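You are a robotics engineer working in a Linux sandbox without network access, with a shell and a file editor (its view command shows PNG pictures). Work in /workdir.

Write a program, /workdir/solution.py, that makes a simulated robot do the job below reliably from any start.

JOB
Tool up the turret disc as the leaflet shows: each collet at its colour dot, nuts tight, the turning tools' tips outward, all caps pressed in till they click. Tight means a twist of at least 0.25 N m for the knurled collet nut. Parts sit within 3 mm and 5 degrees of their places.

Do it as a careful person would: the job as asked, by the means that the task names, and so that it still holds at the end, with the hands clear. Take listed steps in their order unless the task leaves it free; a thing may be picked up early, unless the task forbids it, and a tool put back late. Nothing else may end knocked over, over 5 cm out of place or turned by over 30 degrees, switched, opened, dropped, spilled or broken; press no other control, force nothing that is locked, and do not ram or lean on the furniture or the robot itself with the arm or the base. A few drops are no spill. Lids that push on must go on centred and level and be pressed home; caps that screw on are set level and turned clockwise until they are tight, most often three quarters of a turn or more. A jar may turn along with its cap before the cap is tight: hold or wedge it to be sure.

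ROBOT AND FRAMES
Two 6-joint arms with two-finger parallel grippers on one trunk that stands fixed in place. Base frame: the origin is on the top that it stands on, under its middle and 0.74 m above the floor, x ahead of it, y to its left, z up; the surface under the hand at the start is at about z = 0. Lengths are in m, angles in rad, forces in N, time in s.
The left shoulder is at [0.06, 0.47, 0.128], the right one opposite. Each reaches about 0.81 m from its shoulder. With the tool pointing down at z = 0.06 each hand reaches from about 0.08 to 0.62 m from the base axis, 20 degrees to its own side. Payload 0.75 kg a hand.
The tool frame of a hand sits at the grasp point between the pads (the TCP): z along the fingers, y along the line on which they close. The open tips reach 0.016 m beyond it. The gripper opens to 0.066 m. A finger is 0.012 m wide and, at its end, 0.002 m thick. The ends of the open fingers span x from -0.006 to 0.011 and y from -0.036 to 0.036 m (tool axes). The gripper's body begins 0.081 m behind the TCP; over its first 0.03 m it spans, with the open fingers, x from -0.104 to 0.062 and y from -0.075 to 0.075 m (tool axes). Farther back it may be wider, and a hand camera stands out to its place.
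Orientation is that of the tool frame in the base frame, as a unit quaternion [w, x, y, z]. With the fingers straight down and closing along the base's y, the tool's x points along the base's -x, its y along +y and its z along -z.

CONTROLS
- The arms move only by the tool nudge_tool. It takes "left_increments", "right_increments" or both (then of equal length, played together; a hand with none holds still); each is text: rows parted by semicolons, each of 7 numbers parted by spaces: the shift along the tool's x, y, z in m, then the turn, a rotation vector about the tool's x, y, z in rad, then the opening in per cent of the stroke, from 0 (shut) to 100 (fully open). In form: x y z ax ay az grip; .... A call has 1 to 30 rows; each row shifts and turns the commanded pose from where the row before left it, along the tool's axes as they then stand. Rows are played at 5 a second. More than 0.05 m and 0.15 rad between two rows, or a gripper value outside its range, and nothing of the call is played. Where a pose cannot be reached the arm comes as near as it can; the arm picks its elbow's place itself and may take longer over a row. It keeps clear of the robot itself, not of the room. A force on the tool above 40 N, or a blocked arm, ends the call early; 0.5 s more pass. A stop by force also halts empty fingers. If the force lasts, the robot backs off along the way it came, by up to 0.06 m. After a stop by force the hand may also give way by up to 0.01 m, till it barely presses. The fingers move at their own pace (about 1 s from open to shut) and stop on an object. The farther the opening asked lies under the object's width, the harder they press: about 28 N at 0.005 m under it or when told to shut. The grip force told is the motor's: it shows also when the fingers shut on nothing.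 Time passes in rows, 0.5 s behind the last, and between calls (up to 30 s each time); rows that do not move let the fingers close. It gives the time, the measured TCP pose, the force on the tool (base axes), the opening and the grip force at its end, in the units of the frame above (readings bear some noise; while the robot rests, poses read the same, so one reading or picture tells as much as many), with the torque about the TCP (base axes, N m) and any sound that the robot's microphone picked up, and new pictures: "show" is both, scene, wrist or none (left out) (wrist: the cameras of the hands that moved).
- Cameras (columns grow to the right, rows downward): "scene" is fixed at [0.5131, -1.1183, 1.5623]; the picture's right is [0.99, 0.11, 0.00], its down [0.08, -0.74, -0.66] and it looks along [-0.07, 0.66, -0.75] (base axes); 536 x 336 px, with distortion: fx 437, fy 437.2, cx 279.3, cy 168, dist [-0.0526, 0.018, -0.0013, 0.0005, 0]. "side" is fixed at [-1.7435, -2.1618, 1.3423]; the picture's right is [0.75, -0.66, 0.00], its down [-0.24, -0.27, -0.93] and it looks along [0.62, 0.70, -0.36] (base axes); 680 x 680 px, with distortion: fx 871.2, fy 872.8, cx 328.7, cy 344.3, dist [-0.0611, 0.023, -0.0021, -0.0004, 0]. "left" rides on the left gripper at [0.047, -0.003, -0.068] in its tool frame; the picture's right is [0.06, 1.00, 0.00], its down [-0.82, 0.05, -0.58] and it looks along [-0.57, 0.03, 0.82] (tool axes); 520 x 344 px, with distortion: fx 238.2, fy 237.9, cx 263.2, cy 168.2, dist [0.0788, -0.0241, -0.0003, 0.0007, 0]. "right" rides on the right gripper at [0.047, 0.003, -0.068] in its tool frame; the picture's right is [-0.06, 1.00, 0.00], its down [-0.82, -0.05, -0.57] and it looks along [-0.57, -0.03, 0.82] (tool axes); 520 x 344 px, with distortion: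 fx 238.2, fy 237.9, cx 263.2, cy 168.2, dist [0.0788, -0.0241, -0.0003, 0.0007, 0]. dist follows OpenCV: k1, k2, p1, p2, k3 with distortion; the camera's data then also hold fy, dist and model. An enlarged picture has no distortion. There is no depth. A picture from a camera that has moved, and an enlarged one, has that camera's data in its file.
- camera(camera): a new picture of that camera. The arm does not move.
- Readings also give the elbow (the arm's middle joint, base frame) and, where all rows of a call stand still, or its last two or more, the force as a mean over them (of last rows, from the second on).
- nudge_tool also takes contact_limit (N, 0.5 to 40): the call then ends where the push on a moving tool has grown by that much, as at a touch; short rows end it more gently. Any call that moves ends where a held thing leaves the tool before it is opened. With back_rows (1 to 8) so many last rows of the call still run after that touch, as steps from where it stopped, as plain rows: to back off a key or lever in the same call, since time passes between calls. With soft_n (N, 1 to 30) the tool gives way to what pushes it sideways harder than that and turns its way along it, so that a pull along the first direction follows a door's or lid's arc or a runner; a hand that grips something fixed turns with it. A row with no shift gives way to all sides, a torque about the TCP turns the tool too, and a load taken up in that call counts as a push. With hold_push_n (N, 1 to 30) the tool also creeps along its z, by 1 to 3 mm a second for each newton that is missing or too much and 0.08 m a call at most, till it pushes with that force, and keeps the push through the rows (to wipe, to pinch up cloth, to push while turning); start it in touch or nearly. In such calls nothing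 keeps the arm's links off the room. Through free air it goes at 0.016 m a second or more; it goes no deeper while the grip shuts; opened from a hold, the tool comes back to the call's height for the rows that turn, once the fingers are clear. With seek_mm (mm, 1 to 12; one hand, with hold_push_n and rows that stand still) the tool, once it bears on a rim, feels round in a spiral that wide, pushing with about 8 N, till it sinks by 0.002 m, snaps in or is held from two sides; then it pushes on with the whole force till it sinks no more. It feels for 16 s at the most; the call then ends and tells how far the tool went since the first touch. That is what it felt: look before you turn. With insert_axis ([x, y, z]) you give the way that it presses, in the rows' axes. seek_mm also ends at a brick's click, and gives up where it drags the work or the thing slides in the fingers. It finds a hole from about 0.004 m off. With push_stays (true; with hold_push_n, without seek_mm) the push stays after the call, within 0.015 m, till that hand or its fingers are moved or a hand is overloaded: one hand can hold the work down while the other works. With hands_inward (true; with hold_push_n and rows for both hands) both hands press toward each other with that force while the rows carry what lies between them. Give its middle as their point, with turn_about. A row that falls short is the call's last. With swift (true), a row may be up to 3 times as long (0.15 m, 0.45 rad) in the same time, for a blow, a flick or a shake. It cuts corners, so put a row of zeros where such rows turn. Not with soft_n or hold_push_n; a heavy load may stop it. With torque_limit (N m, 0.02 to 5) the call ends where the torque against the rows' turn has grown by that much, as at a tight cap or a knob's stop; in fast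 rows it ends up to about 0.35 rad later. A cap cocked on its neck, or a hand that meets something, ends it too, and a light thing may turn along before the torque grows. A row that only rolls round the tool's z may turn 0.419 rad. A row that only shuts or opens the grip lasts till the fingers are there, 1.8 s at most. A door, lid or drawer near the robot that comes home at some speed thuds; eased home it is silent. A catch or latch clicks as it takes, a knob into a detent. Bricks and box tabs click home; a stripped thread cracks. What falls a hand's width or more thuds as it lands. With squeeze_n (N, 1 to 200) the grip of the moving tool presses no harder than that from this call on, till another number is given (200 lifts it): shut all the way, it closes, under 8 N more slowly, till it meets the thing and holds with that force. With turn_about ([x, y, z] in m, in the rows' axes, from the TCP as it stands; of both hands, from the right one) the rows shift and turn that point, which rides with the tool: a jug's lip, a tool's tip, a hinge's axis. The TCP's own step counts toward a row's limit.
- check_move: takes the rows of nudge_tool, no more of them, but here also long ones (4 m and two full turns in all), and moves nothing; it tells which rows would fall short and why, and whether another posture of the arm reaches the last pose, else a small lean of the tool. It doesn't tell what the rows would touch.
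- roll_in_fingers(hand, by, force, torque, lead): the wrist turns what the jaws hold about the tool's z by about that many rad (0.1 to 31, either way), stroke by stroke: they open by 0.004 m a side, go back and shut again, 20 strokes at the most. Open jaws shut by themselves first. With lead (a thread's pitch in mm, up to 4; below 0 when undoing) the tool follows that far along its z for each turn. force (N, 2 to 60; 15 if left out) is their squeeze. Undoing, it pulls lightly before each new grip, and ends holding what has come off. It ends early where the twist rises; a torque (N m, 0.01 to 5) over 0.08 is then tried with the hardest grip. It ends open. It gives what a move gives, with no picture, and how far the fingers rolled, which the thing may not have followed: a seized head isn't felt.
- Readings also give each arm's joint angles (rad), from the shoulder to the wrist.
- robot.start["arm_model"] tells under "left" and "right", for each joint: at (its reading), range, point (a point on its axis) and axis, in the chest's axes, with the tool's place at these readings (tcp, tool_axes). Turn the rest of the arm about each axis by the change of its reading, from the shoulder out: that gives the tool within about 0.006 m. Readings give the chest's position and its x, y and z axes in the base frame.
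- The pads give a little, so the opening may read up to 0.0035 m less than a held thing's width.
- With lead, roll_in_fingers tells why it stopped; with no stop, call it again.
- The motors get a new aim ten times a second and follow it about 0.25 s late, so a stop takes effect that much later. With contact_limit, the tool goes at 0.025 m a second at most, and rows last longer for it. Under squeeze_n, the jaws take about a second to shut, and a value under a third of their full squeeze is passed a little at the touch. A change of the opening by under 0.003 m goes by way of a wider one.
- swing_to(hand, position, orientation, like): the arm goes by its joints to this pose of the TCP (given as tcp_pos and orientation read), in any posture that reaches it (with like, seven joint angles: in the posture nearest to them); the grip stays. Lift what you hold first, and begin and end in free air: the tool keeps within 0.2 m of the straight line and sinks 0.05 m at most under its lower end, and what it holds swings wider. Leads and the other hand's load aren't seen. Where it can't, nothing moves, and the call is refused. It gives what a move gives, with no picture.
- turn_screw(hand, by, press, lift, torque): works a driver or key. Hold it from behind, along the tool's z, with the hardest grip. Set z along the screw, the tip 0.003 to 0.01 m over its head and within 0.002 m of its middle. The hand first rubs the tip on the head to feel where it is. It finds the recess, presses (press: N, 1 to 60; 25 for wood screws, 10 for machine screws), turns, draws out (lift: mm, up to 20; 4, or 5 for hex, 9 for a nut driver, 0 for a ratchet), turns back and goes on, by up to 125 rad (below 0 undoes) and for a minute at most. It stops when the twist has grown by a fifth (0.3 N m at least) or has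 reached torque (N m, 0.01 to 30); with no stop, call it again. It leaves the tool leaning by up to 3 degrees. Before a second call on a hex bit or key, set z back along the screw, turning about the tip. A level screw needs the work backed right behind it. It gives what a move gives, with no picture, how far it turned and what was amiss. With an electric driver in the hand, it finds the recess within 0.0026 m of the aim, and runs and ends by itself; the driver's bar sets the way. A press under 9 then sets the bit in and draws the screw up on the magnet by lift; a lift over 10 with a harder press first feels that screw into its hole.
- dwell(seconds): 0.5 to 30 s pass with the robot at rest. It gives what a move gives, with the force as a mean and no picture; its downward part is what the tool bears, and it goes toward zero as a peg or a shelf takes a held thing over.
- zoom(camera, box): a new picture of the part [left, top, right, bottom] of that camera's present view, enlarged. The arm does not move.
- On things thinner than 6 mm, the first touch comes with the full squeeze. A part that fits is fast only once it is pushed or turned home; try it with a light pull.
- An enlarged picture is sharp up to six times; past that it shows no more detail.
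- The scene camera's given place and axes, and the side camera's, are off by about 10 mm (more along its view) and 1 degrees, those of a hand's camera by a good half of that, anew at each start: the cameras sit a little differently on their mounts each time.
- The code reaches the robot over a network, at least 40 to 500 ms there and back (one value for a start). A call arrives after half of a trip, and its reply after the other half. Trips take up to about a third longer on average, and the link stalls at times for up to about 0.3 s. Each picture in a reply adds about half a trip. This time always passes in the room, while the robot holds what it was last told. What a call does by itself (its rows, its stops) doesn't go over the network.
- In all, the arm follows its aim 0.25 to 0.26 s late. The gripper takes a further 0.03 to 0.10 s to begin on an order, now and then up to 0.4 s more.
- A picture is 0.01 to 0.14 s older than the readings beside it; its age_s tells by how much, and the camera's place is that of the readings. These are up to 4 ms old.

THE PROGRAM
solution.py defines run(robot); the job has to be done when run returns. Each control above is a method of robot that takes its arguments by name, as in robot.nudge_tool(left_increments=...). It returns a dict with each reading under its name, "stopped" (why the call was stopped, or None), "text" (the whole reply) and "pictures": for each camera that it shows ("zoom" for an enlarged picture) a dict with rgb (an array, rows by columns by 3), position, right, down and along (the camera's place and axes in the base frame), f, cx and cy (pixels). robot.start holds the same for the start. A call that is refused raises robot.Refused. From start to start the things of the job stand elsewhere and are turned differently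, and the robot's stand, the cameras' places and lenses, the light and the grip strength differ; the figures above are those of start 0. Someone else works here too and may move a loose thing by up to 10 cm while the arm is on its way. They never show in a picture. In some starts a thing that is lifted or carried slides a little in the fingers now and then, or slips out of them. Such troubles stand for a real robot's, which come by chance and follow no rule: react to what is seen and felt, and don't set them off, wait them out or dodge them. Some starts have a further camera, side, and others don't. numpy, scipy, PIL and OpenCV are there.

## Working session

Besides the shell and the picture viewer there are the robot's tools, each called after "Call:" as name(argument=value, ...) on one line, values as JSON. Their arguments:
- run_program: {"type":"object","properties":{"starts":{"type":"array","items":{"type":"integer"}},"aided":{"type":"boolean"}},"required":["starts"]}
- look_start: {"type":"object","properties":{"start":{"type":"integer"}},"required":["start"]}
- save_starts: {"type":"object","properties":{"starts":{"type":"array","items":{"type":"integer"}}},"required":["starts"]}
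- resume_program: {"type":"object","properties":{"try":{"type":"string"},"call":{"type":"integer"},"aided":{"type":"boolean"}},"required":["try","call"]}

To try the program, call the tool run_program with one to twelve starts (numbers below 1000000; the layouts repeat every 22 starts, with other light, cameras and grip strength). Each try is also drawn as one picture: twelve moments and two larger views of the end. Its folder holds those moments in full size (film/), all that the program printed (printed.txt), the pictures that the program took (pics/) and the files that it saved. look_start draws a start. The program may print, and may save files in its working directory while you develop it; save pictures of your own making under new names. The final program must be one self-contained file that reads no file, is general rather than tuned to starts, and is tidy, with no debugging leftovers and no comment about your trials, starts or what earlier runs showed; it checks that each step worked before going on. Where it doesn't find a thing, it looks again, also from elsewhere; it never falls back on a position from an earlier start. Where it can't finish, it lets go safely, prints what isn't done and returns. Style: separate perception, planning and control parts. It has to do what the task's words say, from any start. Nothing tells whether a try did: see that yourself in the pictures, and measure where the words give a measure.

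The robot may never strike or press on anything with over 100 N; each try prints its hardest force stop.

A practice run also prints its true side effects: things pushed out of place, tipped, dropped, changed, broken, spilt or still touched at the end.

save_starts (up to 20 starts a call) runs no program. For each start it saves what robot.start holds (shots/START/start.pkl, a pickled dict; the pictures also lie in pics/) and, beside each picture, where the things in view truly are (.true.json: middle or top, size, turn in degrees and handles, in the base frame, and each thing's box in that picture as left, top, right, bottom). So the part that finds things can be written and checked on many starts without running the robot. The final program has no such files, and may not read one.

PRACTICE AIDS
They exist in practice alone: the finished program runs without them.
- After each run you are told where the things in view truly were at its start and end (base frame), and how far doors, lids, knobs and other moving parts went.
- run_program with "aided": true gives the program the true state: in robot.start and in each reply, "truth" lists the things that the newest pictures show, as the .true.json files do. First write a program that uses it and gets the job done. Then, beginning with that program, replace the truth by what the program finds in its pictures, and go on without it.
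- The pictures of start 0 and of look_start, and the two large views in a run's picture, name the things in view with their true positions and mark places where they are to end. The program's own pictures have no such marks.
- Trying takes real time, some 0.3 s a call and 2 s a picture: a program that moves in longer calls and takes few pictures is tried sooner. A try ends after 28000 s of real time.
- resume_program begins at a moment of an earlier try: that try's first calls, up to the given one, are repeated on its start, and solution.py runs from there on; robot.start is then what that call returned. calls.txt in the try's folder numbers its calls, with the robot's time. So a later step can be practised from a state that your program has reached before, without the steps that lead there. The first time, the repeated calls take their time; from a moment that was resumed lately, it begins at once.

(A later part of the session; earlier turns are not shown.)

```bash
cd /workdir && ls && wc -l src/*.py tmp/*.py
```

```text
pics
runs
shots
solution.py
src
start0
tmp
  208 src/a_geometry.py
  100 src/b_kinematics.py
  121 src/c_view.py
  435 tmp/_all.py
   29 tmp/base.py
   19 tmp/cal44.py
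   74 tmp/dev.py
   58 tmp/discfit.py
   15 tmp/discfit2.py
   41 tmp/kin.py
   18 tmp/lay.py
   11 tmp/lib.py
   13 tmp/mo.py
   13 tmp/mont.py
   28 tmp/pfit.py
   16 tmp/rect.py
   14 tmp/x.py
 1213 total
```

```bash
cd /workdir && cat src/a_geometry.py src/b_kinematics.py src/c_view.py
```

```text
import math
from functools import cached_property

import cv2
import numpy as np
from scipy.optimize import least_squares
from scipy.spatial import ConvexHull
from scipy.spatial.transform import Rotation

MM = 0.001
DEG = math.pi / 180
X_AXIS, Y_AXIS, UP = np.eye(3)


# =============================================================================
# Geometry
# =============================================================================

def unit(v):
    v = np.asarray(v, float)
    return v / np.maximum(np.linalg.norm(v, axis=-1, keepdims=True), 1e-12)


def rot(vector):
    """Rotation matrix of a rotation vector."""
    return cv2.Rodrigues(np.asarray(vector, float))[0]


def rotvec(matrix):
    return Rotation.from_matrix(matrix).as_rotvec()


def pose(position=(0, 0, 0), axes=np.eye(3)):
    frame = np.eye(4)
    frame[:3, :3] = axes
    frame[:3, 3] = position
    return frame


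def shift(x=0.0, y=0.0, z=0.0):
    return pose((x, y, z))


def turn(axis, angle):
    return pose(axes=rot(np.asarray(axis, float) * angle))


def twist(values):
    """Pose from a shift and a rotation vector."""
    return pose(values[:3], rot(values[3:6]))


def untwist(frame):
    return np.concatenate([frame[:3, 3], rotvec(frame[:3, :3])])


def inverse(frame):
    return pose(-frame[:3, :3].T @ frame[:3, 3], frame[:3, :3].T)


def apply(frame, points):
    return np.asarray(points) @ frame[:3, :3].T + frame[:3, 3]


def angle_between(a, b):
    return math.acos(np.clip(unit(a) @ unit(b), -1, 1))


def wrap(angle, period=2 * math.pi):
    return (angle + period / 2) % period - period / 2


def swing(a, b):
    """Smallest rotation that takes direction a to direction b."""
    axis = np.cross(unit(a), unit(b))
    if np.linalg.norm(axis) < 1e-9:
        axis = np.cross(a, X_AXIS if abs(unit(a)[0]) < 0.9 else Y_AXIS)
    return rot(unit(axis) * angle_between(a, b))


def heading(frame):
    return math.atan2(frame[1, 0], frame[0, 0])


def rectangle(half_x, half_y, corner=0.0):
    """Anticlockwise outline, with its corners cut off if asked."""
    x, y, c = half_x, half_y, corner
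    if not corner:
        return np.array([(x, y), (-x, y), (-x, -y), (x, -y)])
    return np.array([(x, y - c), (x - c, y), (c - x, y), (-x, y - c),
                     (-x, c - y), (c - x, -y), (x - c, -y), (x, c - y)])


def regular(sides, apothem):
    angles = (np.arange(sides) + 0.5) * 2 * math.pi / sides
    return np.column_stack([np.cos(angles), np.sin(angles)]) * apothem / math.cos(math.pi / sides)


class Shape:
    """A body as convex solids plus points along the edges that a camera can see.

    The builders take millimetres; everything stored is in metres.
    """

    def __init__(self, spacing=2.0):
        self.spacing = spacing
        self.edges = np.zeros((0, 13))   # point, tangent, the two faces' normals, weight
        self.cones = []                  # round faces, whose outline depends on the view
        self.solids = []                 # (normals, offsets, corners)

    def _add(self, points, tangents, normal_a, normal_b, weight):
        columns = np.broadcast_arrays(points * MM, tangents, normal_a, normal_b)
        rows = np.hstack(columns + (np.full((len(points), 1), weight),))
        self.edges = np.vstack([self.edges, rows])

    def line(self, start, end, normal_a, normal_b, weight=1.0):
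        start, end = np.asarray(start, float), np.asarray(end, float)
        count = max(1, round(np.linalg.norm(end - start) / self.spacing))
        steps = (np.arange(count)[:, None] + 0.5) / count
        self._add(start + steps * (end - start), unit(end - start), unit(normal_a), unit(normal_b), weight)
        return self

    def outline(self, corners, z, weight=1.0):
        """A polygon drawn on, or cut into, an upward face."""
        for a, b in zip(corners, np.roll(corners, -1, axis=0)):
            self.line((*a, z), (*b, z), UP, UP, weight)
        return self

    def circle(self, radius, z, centre=(0, 0), faces=((0, 1), (0, 1)), weight=1.0):
        """A ring edge; faces gives the (radial, axial) normals on its two sides."""
        count = max(16, round(2 * math.pi * radius / self.spacing))
        angles = np.arange(count) * 2 * math.pi / count
        radial = np.column_stack([np.cos(angles), np.sin(angles), np.zeros(count)])
        normals = [unit(radial * out + UP * up) for out, up in faces]
        self._add(radial * radius + (*centre, z), np.cross(UP, radial), *normals, weight)
        return self

    def solid(self, corners):
        corners = np.asarray(corners, float) * MM
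        planes = np.unique(np.round(ConvexHull(corners).equations, 7), axis=0)
        self.solids.append((planes[:, :3], -planes[:, 3], corners))
        return self

    def prism(self, corners, bottom, top, weight=1.0, foot=1.0):
        corners = np.asarray(corners, float)
        following = np.roll(corners, -1, axis=0)
        sides = unit(np.cross(np.pad(following - corners, ((0, 0), (0, 1))), UP))
        for i, (a, b) in enumerate(zip(corners, following)):
            self.line((*a, top), (*b, top), UP, sides[i], weight)
            if foot:
                self.line((*a, bottom), (*b, bottom), -UP, sides[i], weight * foot)
            self.line((*a, bottom), (*a, top), sides[i - 1], sides[i], weight)
        return self.solid([(*c, z) for c in corners for z in (bottom, top)])

    def lathe(self, profile, centre=(0, 0), weight=1.0):
        """A convex turned body; profile lists (radius, z) from the bottom up."""
        profile = np.asarray(profile, float)
        steps = np.diff(profile, axis=0)
        normals = np.vstack([(0, -1), unit(steps[:, ::-1] * (1, -1)), (0, 1)])
        for i, (radius, z) in enumerate(profile):
            self.circle(radius, z, centre, normals[i:i + 2], weight)
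        for a, b, normal in zip(profile, profile[1:], normals[1:]):
            count = round(np.linalg.norm(b - a) / self.spacing)
            if count:
                along = a + (np.arange(count)[:, None] + 0.5) / count * (b - a)
                self.cones.append((along * MM, normal, np.array([*centre, 0]) * MM, weight))
        ring = regular(20, math.cos(math.pi / 20))
        return self.solid([(*(c * radius + centre), z) for radius, z in profile for c in ring])

    def corners(self):
        return np.vstack([corners for _, _, corners in self.solids])

    def hides(self, points, eye, margin=0.0):
        """Whether the body, grown by margin, lies between the eye and each point."""
        rays = eye - points
        lengths = np.linalg.norm(rays, axis=1)
        rays = rays / lengths[:, None]
        hidden = np.zeros(len(points), bool)
        for normals, offsets, _ in self.solids:
            slope = rays @ normals.T
            slope[np.abs(slope) < 1e-9] = 1e-9
            reach = (offsets + margin - points @ normals.T) / slope
            enter = np.maximum(np.where(slope < 0, reach, -np.inf).max(axis=1), 0)
            leave = np.minimum(np.where(slope > 0, reach, np.inf).min(axis=1), lengths)
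            hidden |= leave - enter > 1.5 * MM
        return hidden

    def depth_of(self, points):
        """How far each point is inside the body; negative outside."""
        return np.max([(offsets - points @ normals.T).min(axis=1) for normals, offsets, _ in self.solids], axis=0)

    def seen_from(self, eye):
        """Points, tangents and weights of the edges that are visible from the eye."""
        sight = unit(eye - self.edges[:, :3])
        facing = np.maximum((sight * self.edges[:, 6:9]).sum(1), (sight * self.edges[:, 9:12]).sum(1))
        rows = [self.edges[facing > 0.03][:, [0, 1, 2, 3, 4, 5, 12]]]
        for along, (out, up), centre, weight in self.cones:
            x, y, z = eye - centre
            radius, height = along[0]
            cosine = (out * radius - up * (z - height)) / (out * math.hypot(x, y) + 1e-12)
            if abs(cosine) < 1:
                for angle in math.atan2(y, x) + np.array([1, -1]) * math.acos(cosine):
                    radial = np.array([math.cos(angle), math.sin(angle), 0])
                    points = centre + along[:, :1] * radial + along[:, 1:] * UP
                    rows.append(np.hstack([points, np.tile([*(out * UP - up * radial), weight], (len(points), 1))]))
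        rows = np.vstack(rows)
        rows = rows[~self.hides(rows[:, :3], eye)]
        return rows[:, :3], rows[:, 3:6], rows[:, 6]
# =============================================================================
# Geometry: the arms
# =============================================================================

class Chain:
    """One arm's kinematics, and the calibration that turns readings into true poses."""

    # Joint offsets, joint sag per N m, then the camera's shift and turn on its mount.
    ERROR_SPREAD = np.array([2 * DEG, 1 * DEG, 1 * DEG, 3 * DEG, 3 * DEG, 3 * DEG]
                            + [0.001 * DEG, 0.05 * DEG, 0.1 * DEG, 0.3 * DEG, 0.3 * DEG, 0.3 * DEG]
                            + [5 * MM, 5 * MM, 9 * MM, 1 * DEG, 1 * DEG, 1 * DEG])

    def __init__(self, start, side):
        model = start["arm_model"][side]
        joints = [0, 1, 3, 4, 5, 6]
        points = np.array(model["point"])[joints] + start["chest position"]
        mirror = math.copysign(1, model["axis"][0][2])
        self.side = side
        self.signs = np.array([mirror, 1, 1, mirror, 1, mirror])
        self.limits = np.sort(np.array(model["range"])[joints] * self.signs[:, None], axis=1)
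        self.shoulder = points[1]
        self.upper = np.linalg.norm(points[2] - points[1])
        self.fore = np.linalg.norm(points[4] - points[2])
        self.hand = np.linalg.norm(np.add(model["tcp"], start["chest position"]) - points[4])
        elbow = points[2] - points[1]
        outward = rot(UP * mirror * model["at"][0]) @ X_AXIS
        self.crank = math.atan2(elbow @ outward, elbow[2]) - model["at"][1]
        self.mount = inverse(self.read_tool(start)) @ View(start["pictures"][side]).frame
        self.errors = np.zeros(18)

    def read_tool(self, reply):
        w, x, y, z = reply[self.side + "_orientation"]
        return pose(reply[self.side + "_tcp_pos"], Rotation.from_quat([x, y, z, w]).as_matrix())

    def read_joints(self, reply):
        return np.delete(reply[self.side + "_joint angles"], 2) * self.signs

    def links(self, q):
        """A point on each joint's axis, the axes, and the tool's pose."""
        yawed = rot(UP * q[0])
        elbow = self.shoulder + yawed @ rot(Y_AXIS * (q[1] + self.crank))[:, 2] * self.upper
        fore = yawed @ rot(Y_AXIS * (q[1] + q[2]))
        wrist = elbow + fore[:, 2] * self.fore
        rolled = fore @ rot(UP * q[3])
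        tool = rolled @ rot(Y_AXIS * q[4]) @ rot(UP * q[5])
        points = np.array([self.shoulder, self.shoulder, elbow, wrist, wrist, wrist])
        axes = np.array([UP, yawed[:, 1], yawed[:, 1], fore[:, 2], rolled[:, 1], tool[:, 2]])
        return points, axes, pose(wrist + tool[:, 2] * self.hand, tool)

    def stretch(self, tool):
        """How far the wrist is from the shoulder, as a share of the straight arm."""
        return np.linalg.norm(tool[:3, 3] - tool[:3, 2] * self.hand - self.shoulder) / (self.upper + self.fore)

    def joints_for(self, tool):
        """Joint angles for a pose, elbow up and wrist unflipped; the nearest if out of reach."""
        x, y, z = tool[:3, 3] - tool[:3, 2] * self.hand - self.shoulder
        span = min(math.sqrt(x * x + y * y + z * z), self.upper + self.fore - 1e-6)
        slope = math.atan2(math.hypot(x, y), z)
        cosine = (span ** 2 + self.upper ** 2 - self.fore ** 2) / (2 * span * self.upper)
        upper = slope - math.acos(np.clip(cosine, -1, 1))
        fore = slope + math.asin(np.clip(self.upper / self.fore * math.sin(slope - upper), -1, 1))
        yaw = math.atan2(y, x)
        wrist = (rot(UP * yaw) @ rot(Y_AXIS * fore)).T @ tool[:3, :3]
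        return np.array([yaw, upper - self.crank, fore - upper + self.crank,
                         math.atan2(wrist[1, 2], wrist[0, 2]), math.acos(np.clip(wrist[2, 2], -1, 1)),
                         math.atan2(wrist[2, 1], -wrist[2, 0])])

    def correction(self, q, errors):
        """The motion, in the base frame, from the pose that is read to the true one."""
        points, axes, tool = self.links(q)
        shoulder, elbow, wrist = points[1:4]
        centres = np.array([shoulder, 0.4 * shoulder + 0.6 * elbow, 0.65 * elbow + 0.35 * wrist,
                            0.15 * elbow + 0.85 * wrist, 0.75 * wrist + 0.25 * tool[:3, 3],
                            apply(tool, (-0.01, 0, -0.09))])
        weights = np.array([0, 7.7, 3.1, 4.0, 2.0, 6.4])
        carried = np.cumsum(weights[::-1])[::-1, None]
        moments = np.cumsum((centres * weights[:, None])[::-1], axis=0)[::-1] - points * carried
        torques = moments[:, 0] * axes[:, 1] - moments[:, 1] * axes[:, 0]
        motion = np.eye(4)
        for point, axis, angle in zip(points, axes, errors[:6] + errors[6:12] * torques):
            turned = rot(axis * angle)
            motion = motion @ pose(point - turned @ point, turned)
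        return motion

    def true_tool(self, read, q):
        return self.correction(q, self.errors) @ read

    def true_mount(self):
        return self.mount @ twist(self.errors[12:])

    def true_camera(self, read, q, errors=None):
        errors = self.errors if errors is None else errors
        return self.correction(q, errors) @ read @ twist(errors[12:])

    def reading_for(self, true):
        """The pose that must be read for the tool to be truly at the given one."""
        read = true
        for _ in range(3):
            read = inverse(self.correction(self.joints_for(read), self.errors)) @ true
        return read
# =============================================================================
# Perception: pictures and edge fitting
# =============================================================================

class View:
    """A picture with its lens; frame is the camera's pose (right, down, along)."""

    def __init__(self, picture):
        self.rgb = np.ascontiguousarray(picture["rgb"], np.uint8)
        self.height, self.width = self.rgb.shape[:2]
        self.focal = np.array([picture["f"], picture.get("fy", picture["f"])], float)
        self.centre = np.array([picture["cx"], picture["cy"]], float)
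        self.dist = np.array(picture.get("dist", np.zeros(5)), float)
        axes = np.column_stack([picture["right"], picture["down"], picture["along"]])
        self.frame = pose(picture["position"], Rotation.from_matrix(axes).as_matrix())
        self.blocked = np.zeros((self.height, self.width), bool)
        self.tones = cv2.GaussianBlur(np.log(self.rgb.astype(np.float32) + 25), (0, 0), 0.7)

    def project(self, points):
        """Pixels of points that are given in the camera's frame."""
        xy = points[..., :2] / np.maximum(points[..., 2:], 1e-3)
        x, y = xy[..., 0], xy[..., 1]
        k1, k2, p1, p2, _ = self.dist
        r2 = np.minimum(x * x + y * y, 2.5)
        scale = 1 + k1 * r2 + k2 * r2 * r2
        bent = np.stack([x * scale + 2 * p1 * x * y + p2 * (r2 + 2 * x * x),
                         y * scale + 2 * p2 * x * y + p1 * (r2 + 2 * y * y)], axis=-1)
        return bent * self.focal + self.centre

    def pixels(self, points):
        return self.project(apply(inverse(self.frame), points))

    def rays(self, pixels):
        """Directions in the camera's frame, scaled to unit depth."""
        lens = np.array([[self.focal[0], 0, self.centre[0]], [0, self.focal[1], self.centre[1]], [0, 0, 1]])
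        xy = cv2.undistortPoints(np.asarray(pixels, float).reshape(-1, 1, 2), lens, self.dist)[:, 0]
        return np.column_stack([xy, np.ones(len(xy))])

    def on_level(self, pixels, z):
        """Where the rays through the pixels meet the level plane at height z."""
        rays = self.rays(pixels) @ self.frame[:3, :3].T
        eye = self.frame[:3, 3]
        return eye + rays * ((z - eye[2]) / np.minimum(rays[:, 2], -1e-3))[:, None]

    def shows(self, pixels, border=2):
        u, v = np.rint(np.clip(pixels, -1e4, 1e4)).astype(int).T
        inside = (u >= border) & (v >= border) & (u < self.width - border) & (v < self.height - border)
        return inside & ~self.blocked[np.clip(v, 0, self.height - 1), np.clip(u, 0, self.width - 1)]

    def edge_profiles(self, pixels, normals, reach):
        """Edge strength along each normal, from -reach to reach pixels."""
        steps = np.arange(-reach - 1, reach + 2)[None, :, None]
        total = 0
        for aside in (-1.2, 0, 1.2):
            spots = pixels[:, None] + steps * normals[:, None] + aside * (normals[:, ::-1] * (1, -1))[:, None]
            total = total + cv2.remap(self.tones, spots.astype(np.float32), None, cv2.INTER_LINEAR,
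                                      borderMode=cv2.BORDER_REPLICATE)
        return np.linalg.norm(total[:, 2:] - total[:, :-2], axis=2) / 6

    @cached_property
    def edge_maps(self):
        """For each of eight directions, how surely an edge runs that way near each pixel."""
        smooth = cv2.GaussianBlur(self.tones, (0, 0), 0.7)
        dx, dy = cv2.Sobel(smooth, -1, 1, 0) / 8, cv2.Sobel(smooth, -1, 0, 1) / 8
        xx, yy, xy = (dx * dx).sum(2), (dy * dy).sum(2), (dx * dy).sum(2)
        strength = np.sqrt(xx + yy)
        direction = 0.5 * np.arctan2(2 * xy, xx - yy)
        floor = max(0.012, 1.7 * np.median(strength[~self.blocked]))
        quality = np.clip((strength - floor) / (strength + floor), 0, 1) * ~self.blocked
        return np.array([cv2.GaussianBlur(quality * np.cos(direction - k * math.pi / 8) ** 8, (0, 0), 1.0)
                         for k in range(8)], np.float32)

    def best_shift(self, pixels, normals, weights, reach):
        """The whole-pixel shift that lays an outline best on the picture's edges, and its score."""
        reach = int(reach)
        scores = np.zeros((2 * reach + 1, 2 * reach + 1), np.float32)
        bins = np.rint(np.arctan2(normals[:, 1], normals[:, 0]) * 8 / math.pi).astype(int) % 8
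        for (u, v), k, weight in zip(np.rint(pixels).astype(int), bins, weights):
            left, top = max(reach - u, 0), max(reach - v, 0)
            window = self.edge_maps[k, v - reach + top:v + reach + 1, u - reach + left:u + reach + 1]
            scores[top:top + window.shape[0], left:left + window.shape[1]] += weight * window
        row, column = np.unravel_index(np.argmax(scores), scores.shape)
        return np.array([column, row]) - reach, scores.max() / max(weights.sum(), 1e-6)


def outline_in(view, shape, in_camera, others=()):
    """The shape's visible edge points with their pixels, picture normals and weights.

    others lists (shape, pose in the camera) of things that may stand in the way.
    """
    points, tangents, weights = shape.seen_from(inverse(in_camera)[:3, 3])
    spots = apply(in_camera, points)
    pixels = view.project(spots)
    steps = view.project(apply(in_camera, points + tangents * 1e-4)) - pixels
    keep = view.shows(pixels) & (spots[:, 2] > 0.01)
    for other, frame in others:
        back = inverse(frame)
        keep[keep] = ~other.hides(apply(back, spots[keep]), back[:3, 3])
    return points[keep], pixels[keep], unit(steps[keep, ::-1] * (1, -1)), weights[keep]


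def match_edges(view, shape, in_camera, reach, others=()):
    """For each visible edge point, the picture's best edge within reach pixels.

    Returns the points, their normals, the matched pixels, the matches' weights
    and the points' own weights.
    """
    points, pixels, normals, weights = outline_in(view, shape, in_camera, others)
    if not len(points):
        return points, normals, pixels, weights, weights
    reach = max(2, int(round(reach)))
    strength = view.edge_profiles(pixels, normals, reach + 1)
    left, middle, right = strength[:, :-2], strength[:, 1:-1], strength[:, 2:]
    offsets = np.arange(-reach, reach + 1)
    floor = max(0.02, 1.5 * np.percentile(strength, 30))
    quality = np.clip((middle - floor) / (middle + floor), 0, 1) * ((middle >= left) & (middle > right))
    best = np.argmax(quality * np.exp(-0.5 * (offsets / (0.7 * reach)) ** 2), axis=1)
    pick = np.arange(len(points)), best
    fine = 0.5 * (left - right)[pick] / np.minimum((left - 2 * middle + right)[pick], -1e-6)
    found = pixels + normals * (offsets[best] + np.clip(fine, -0.5, 0.5))[:, None]
    return points, normals, found, weights * quality[pick] * view.shows(found), weights
```

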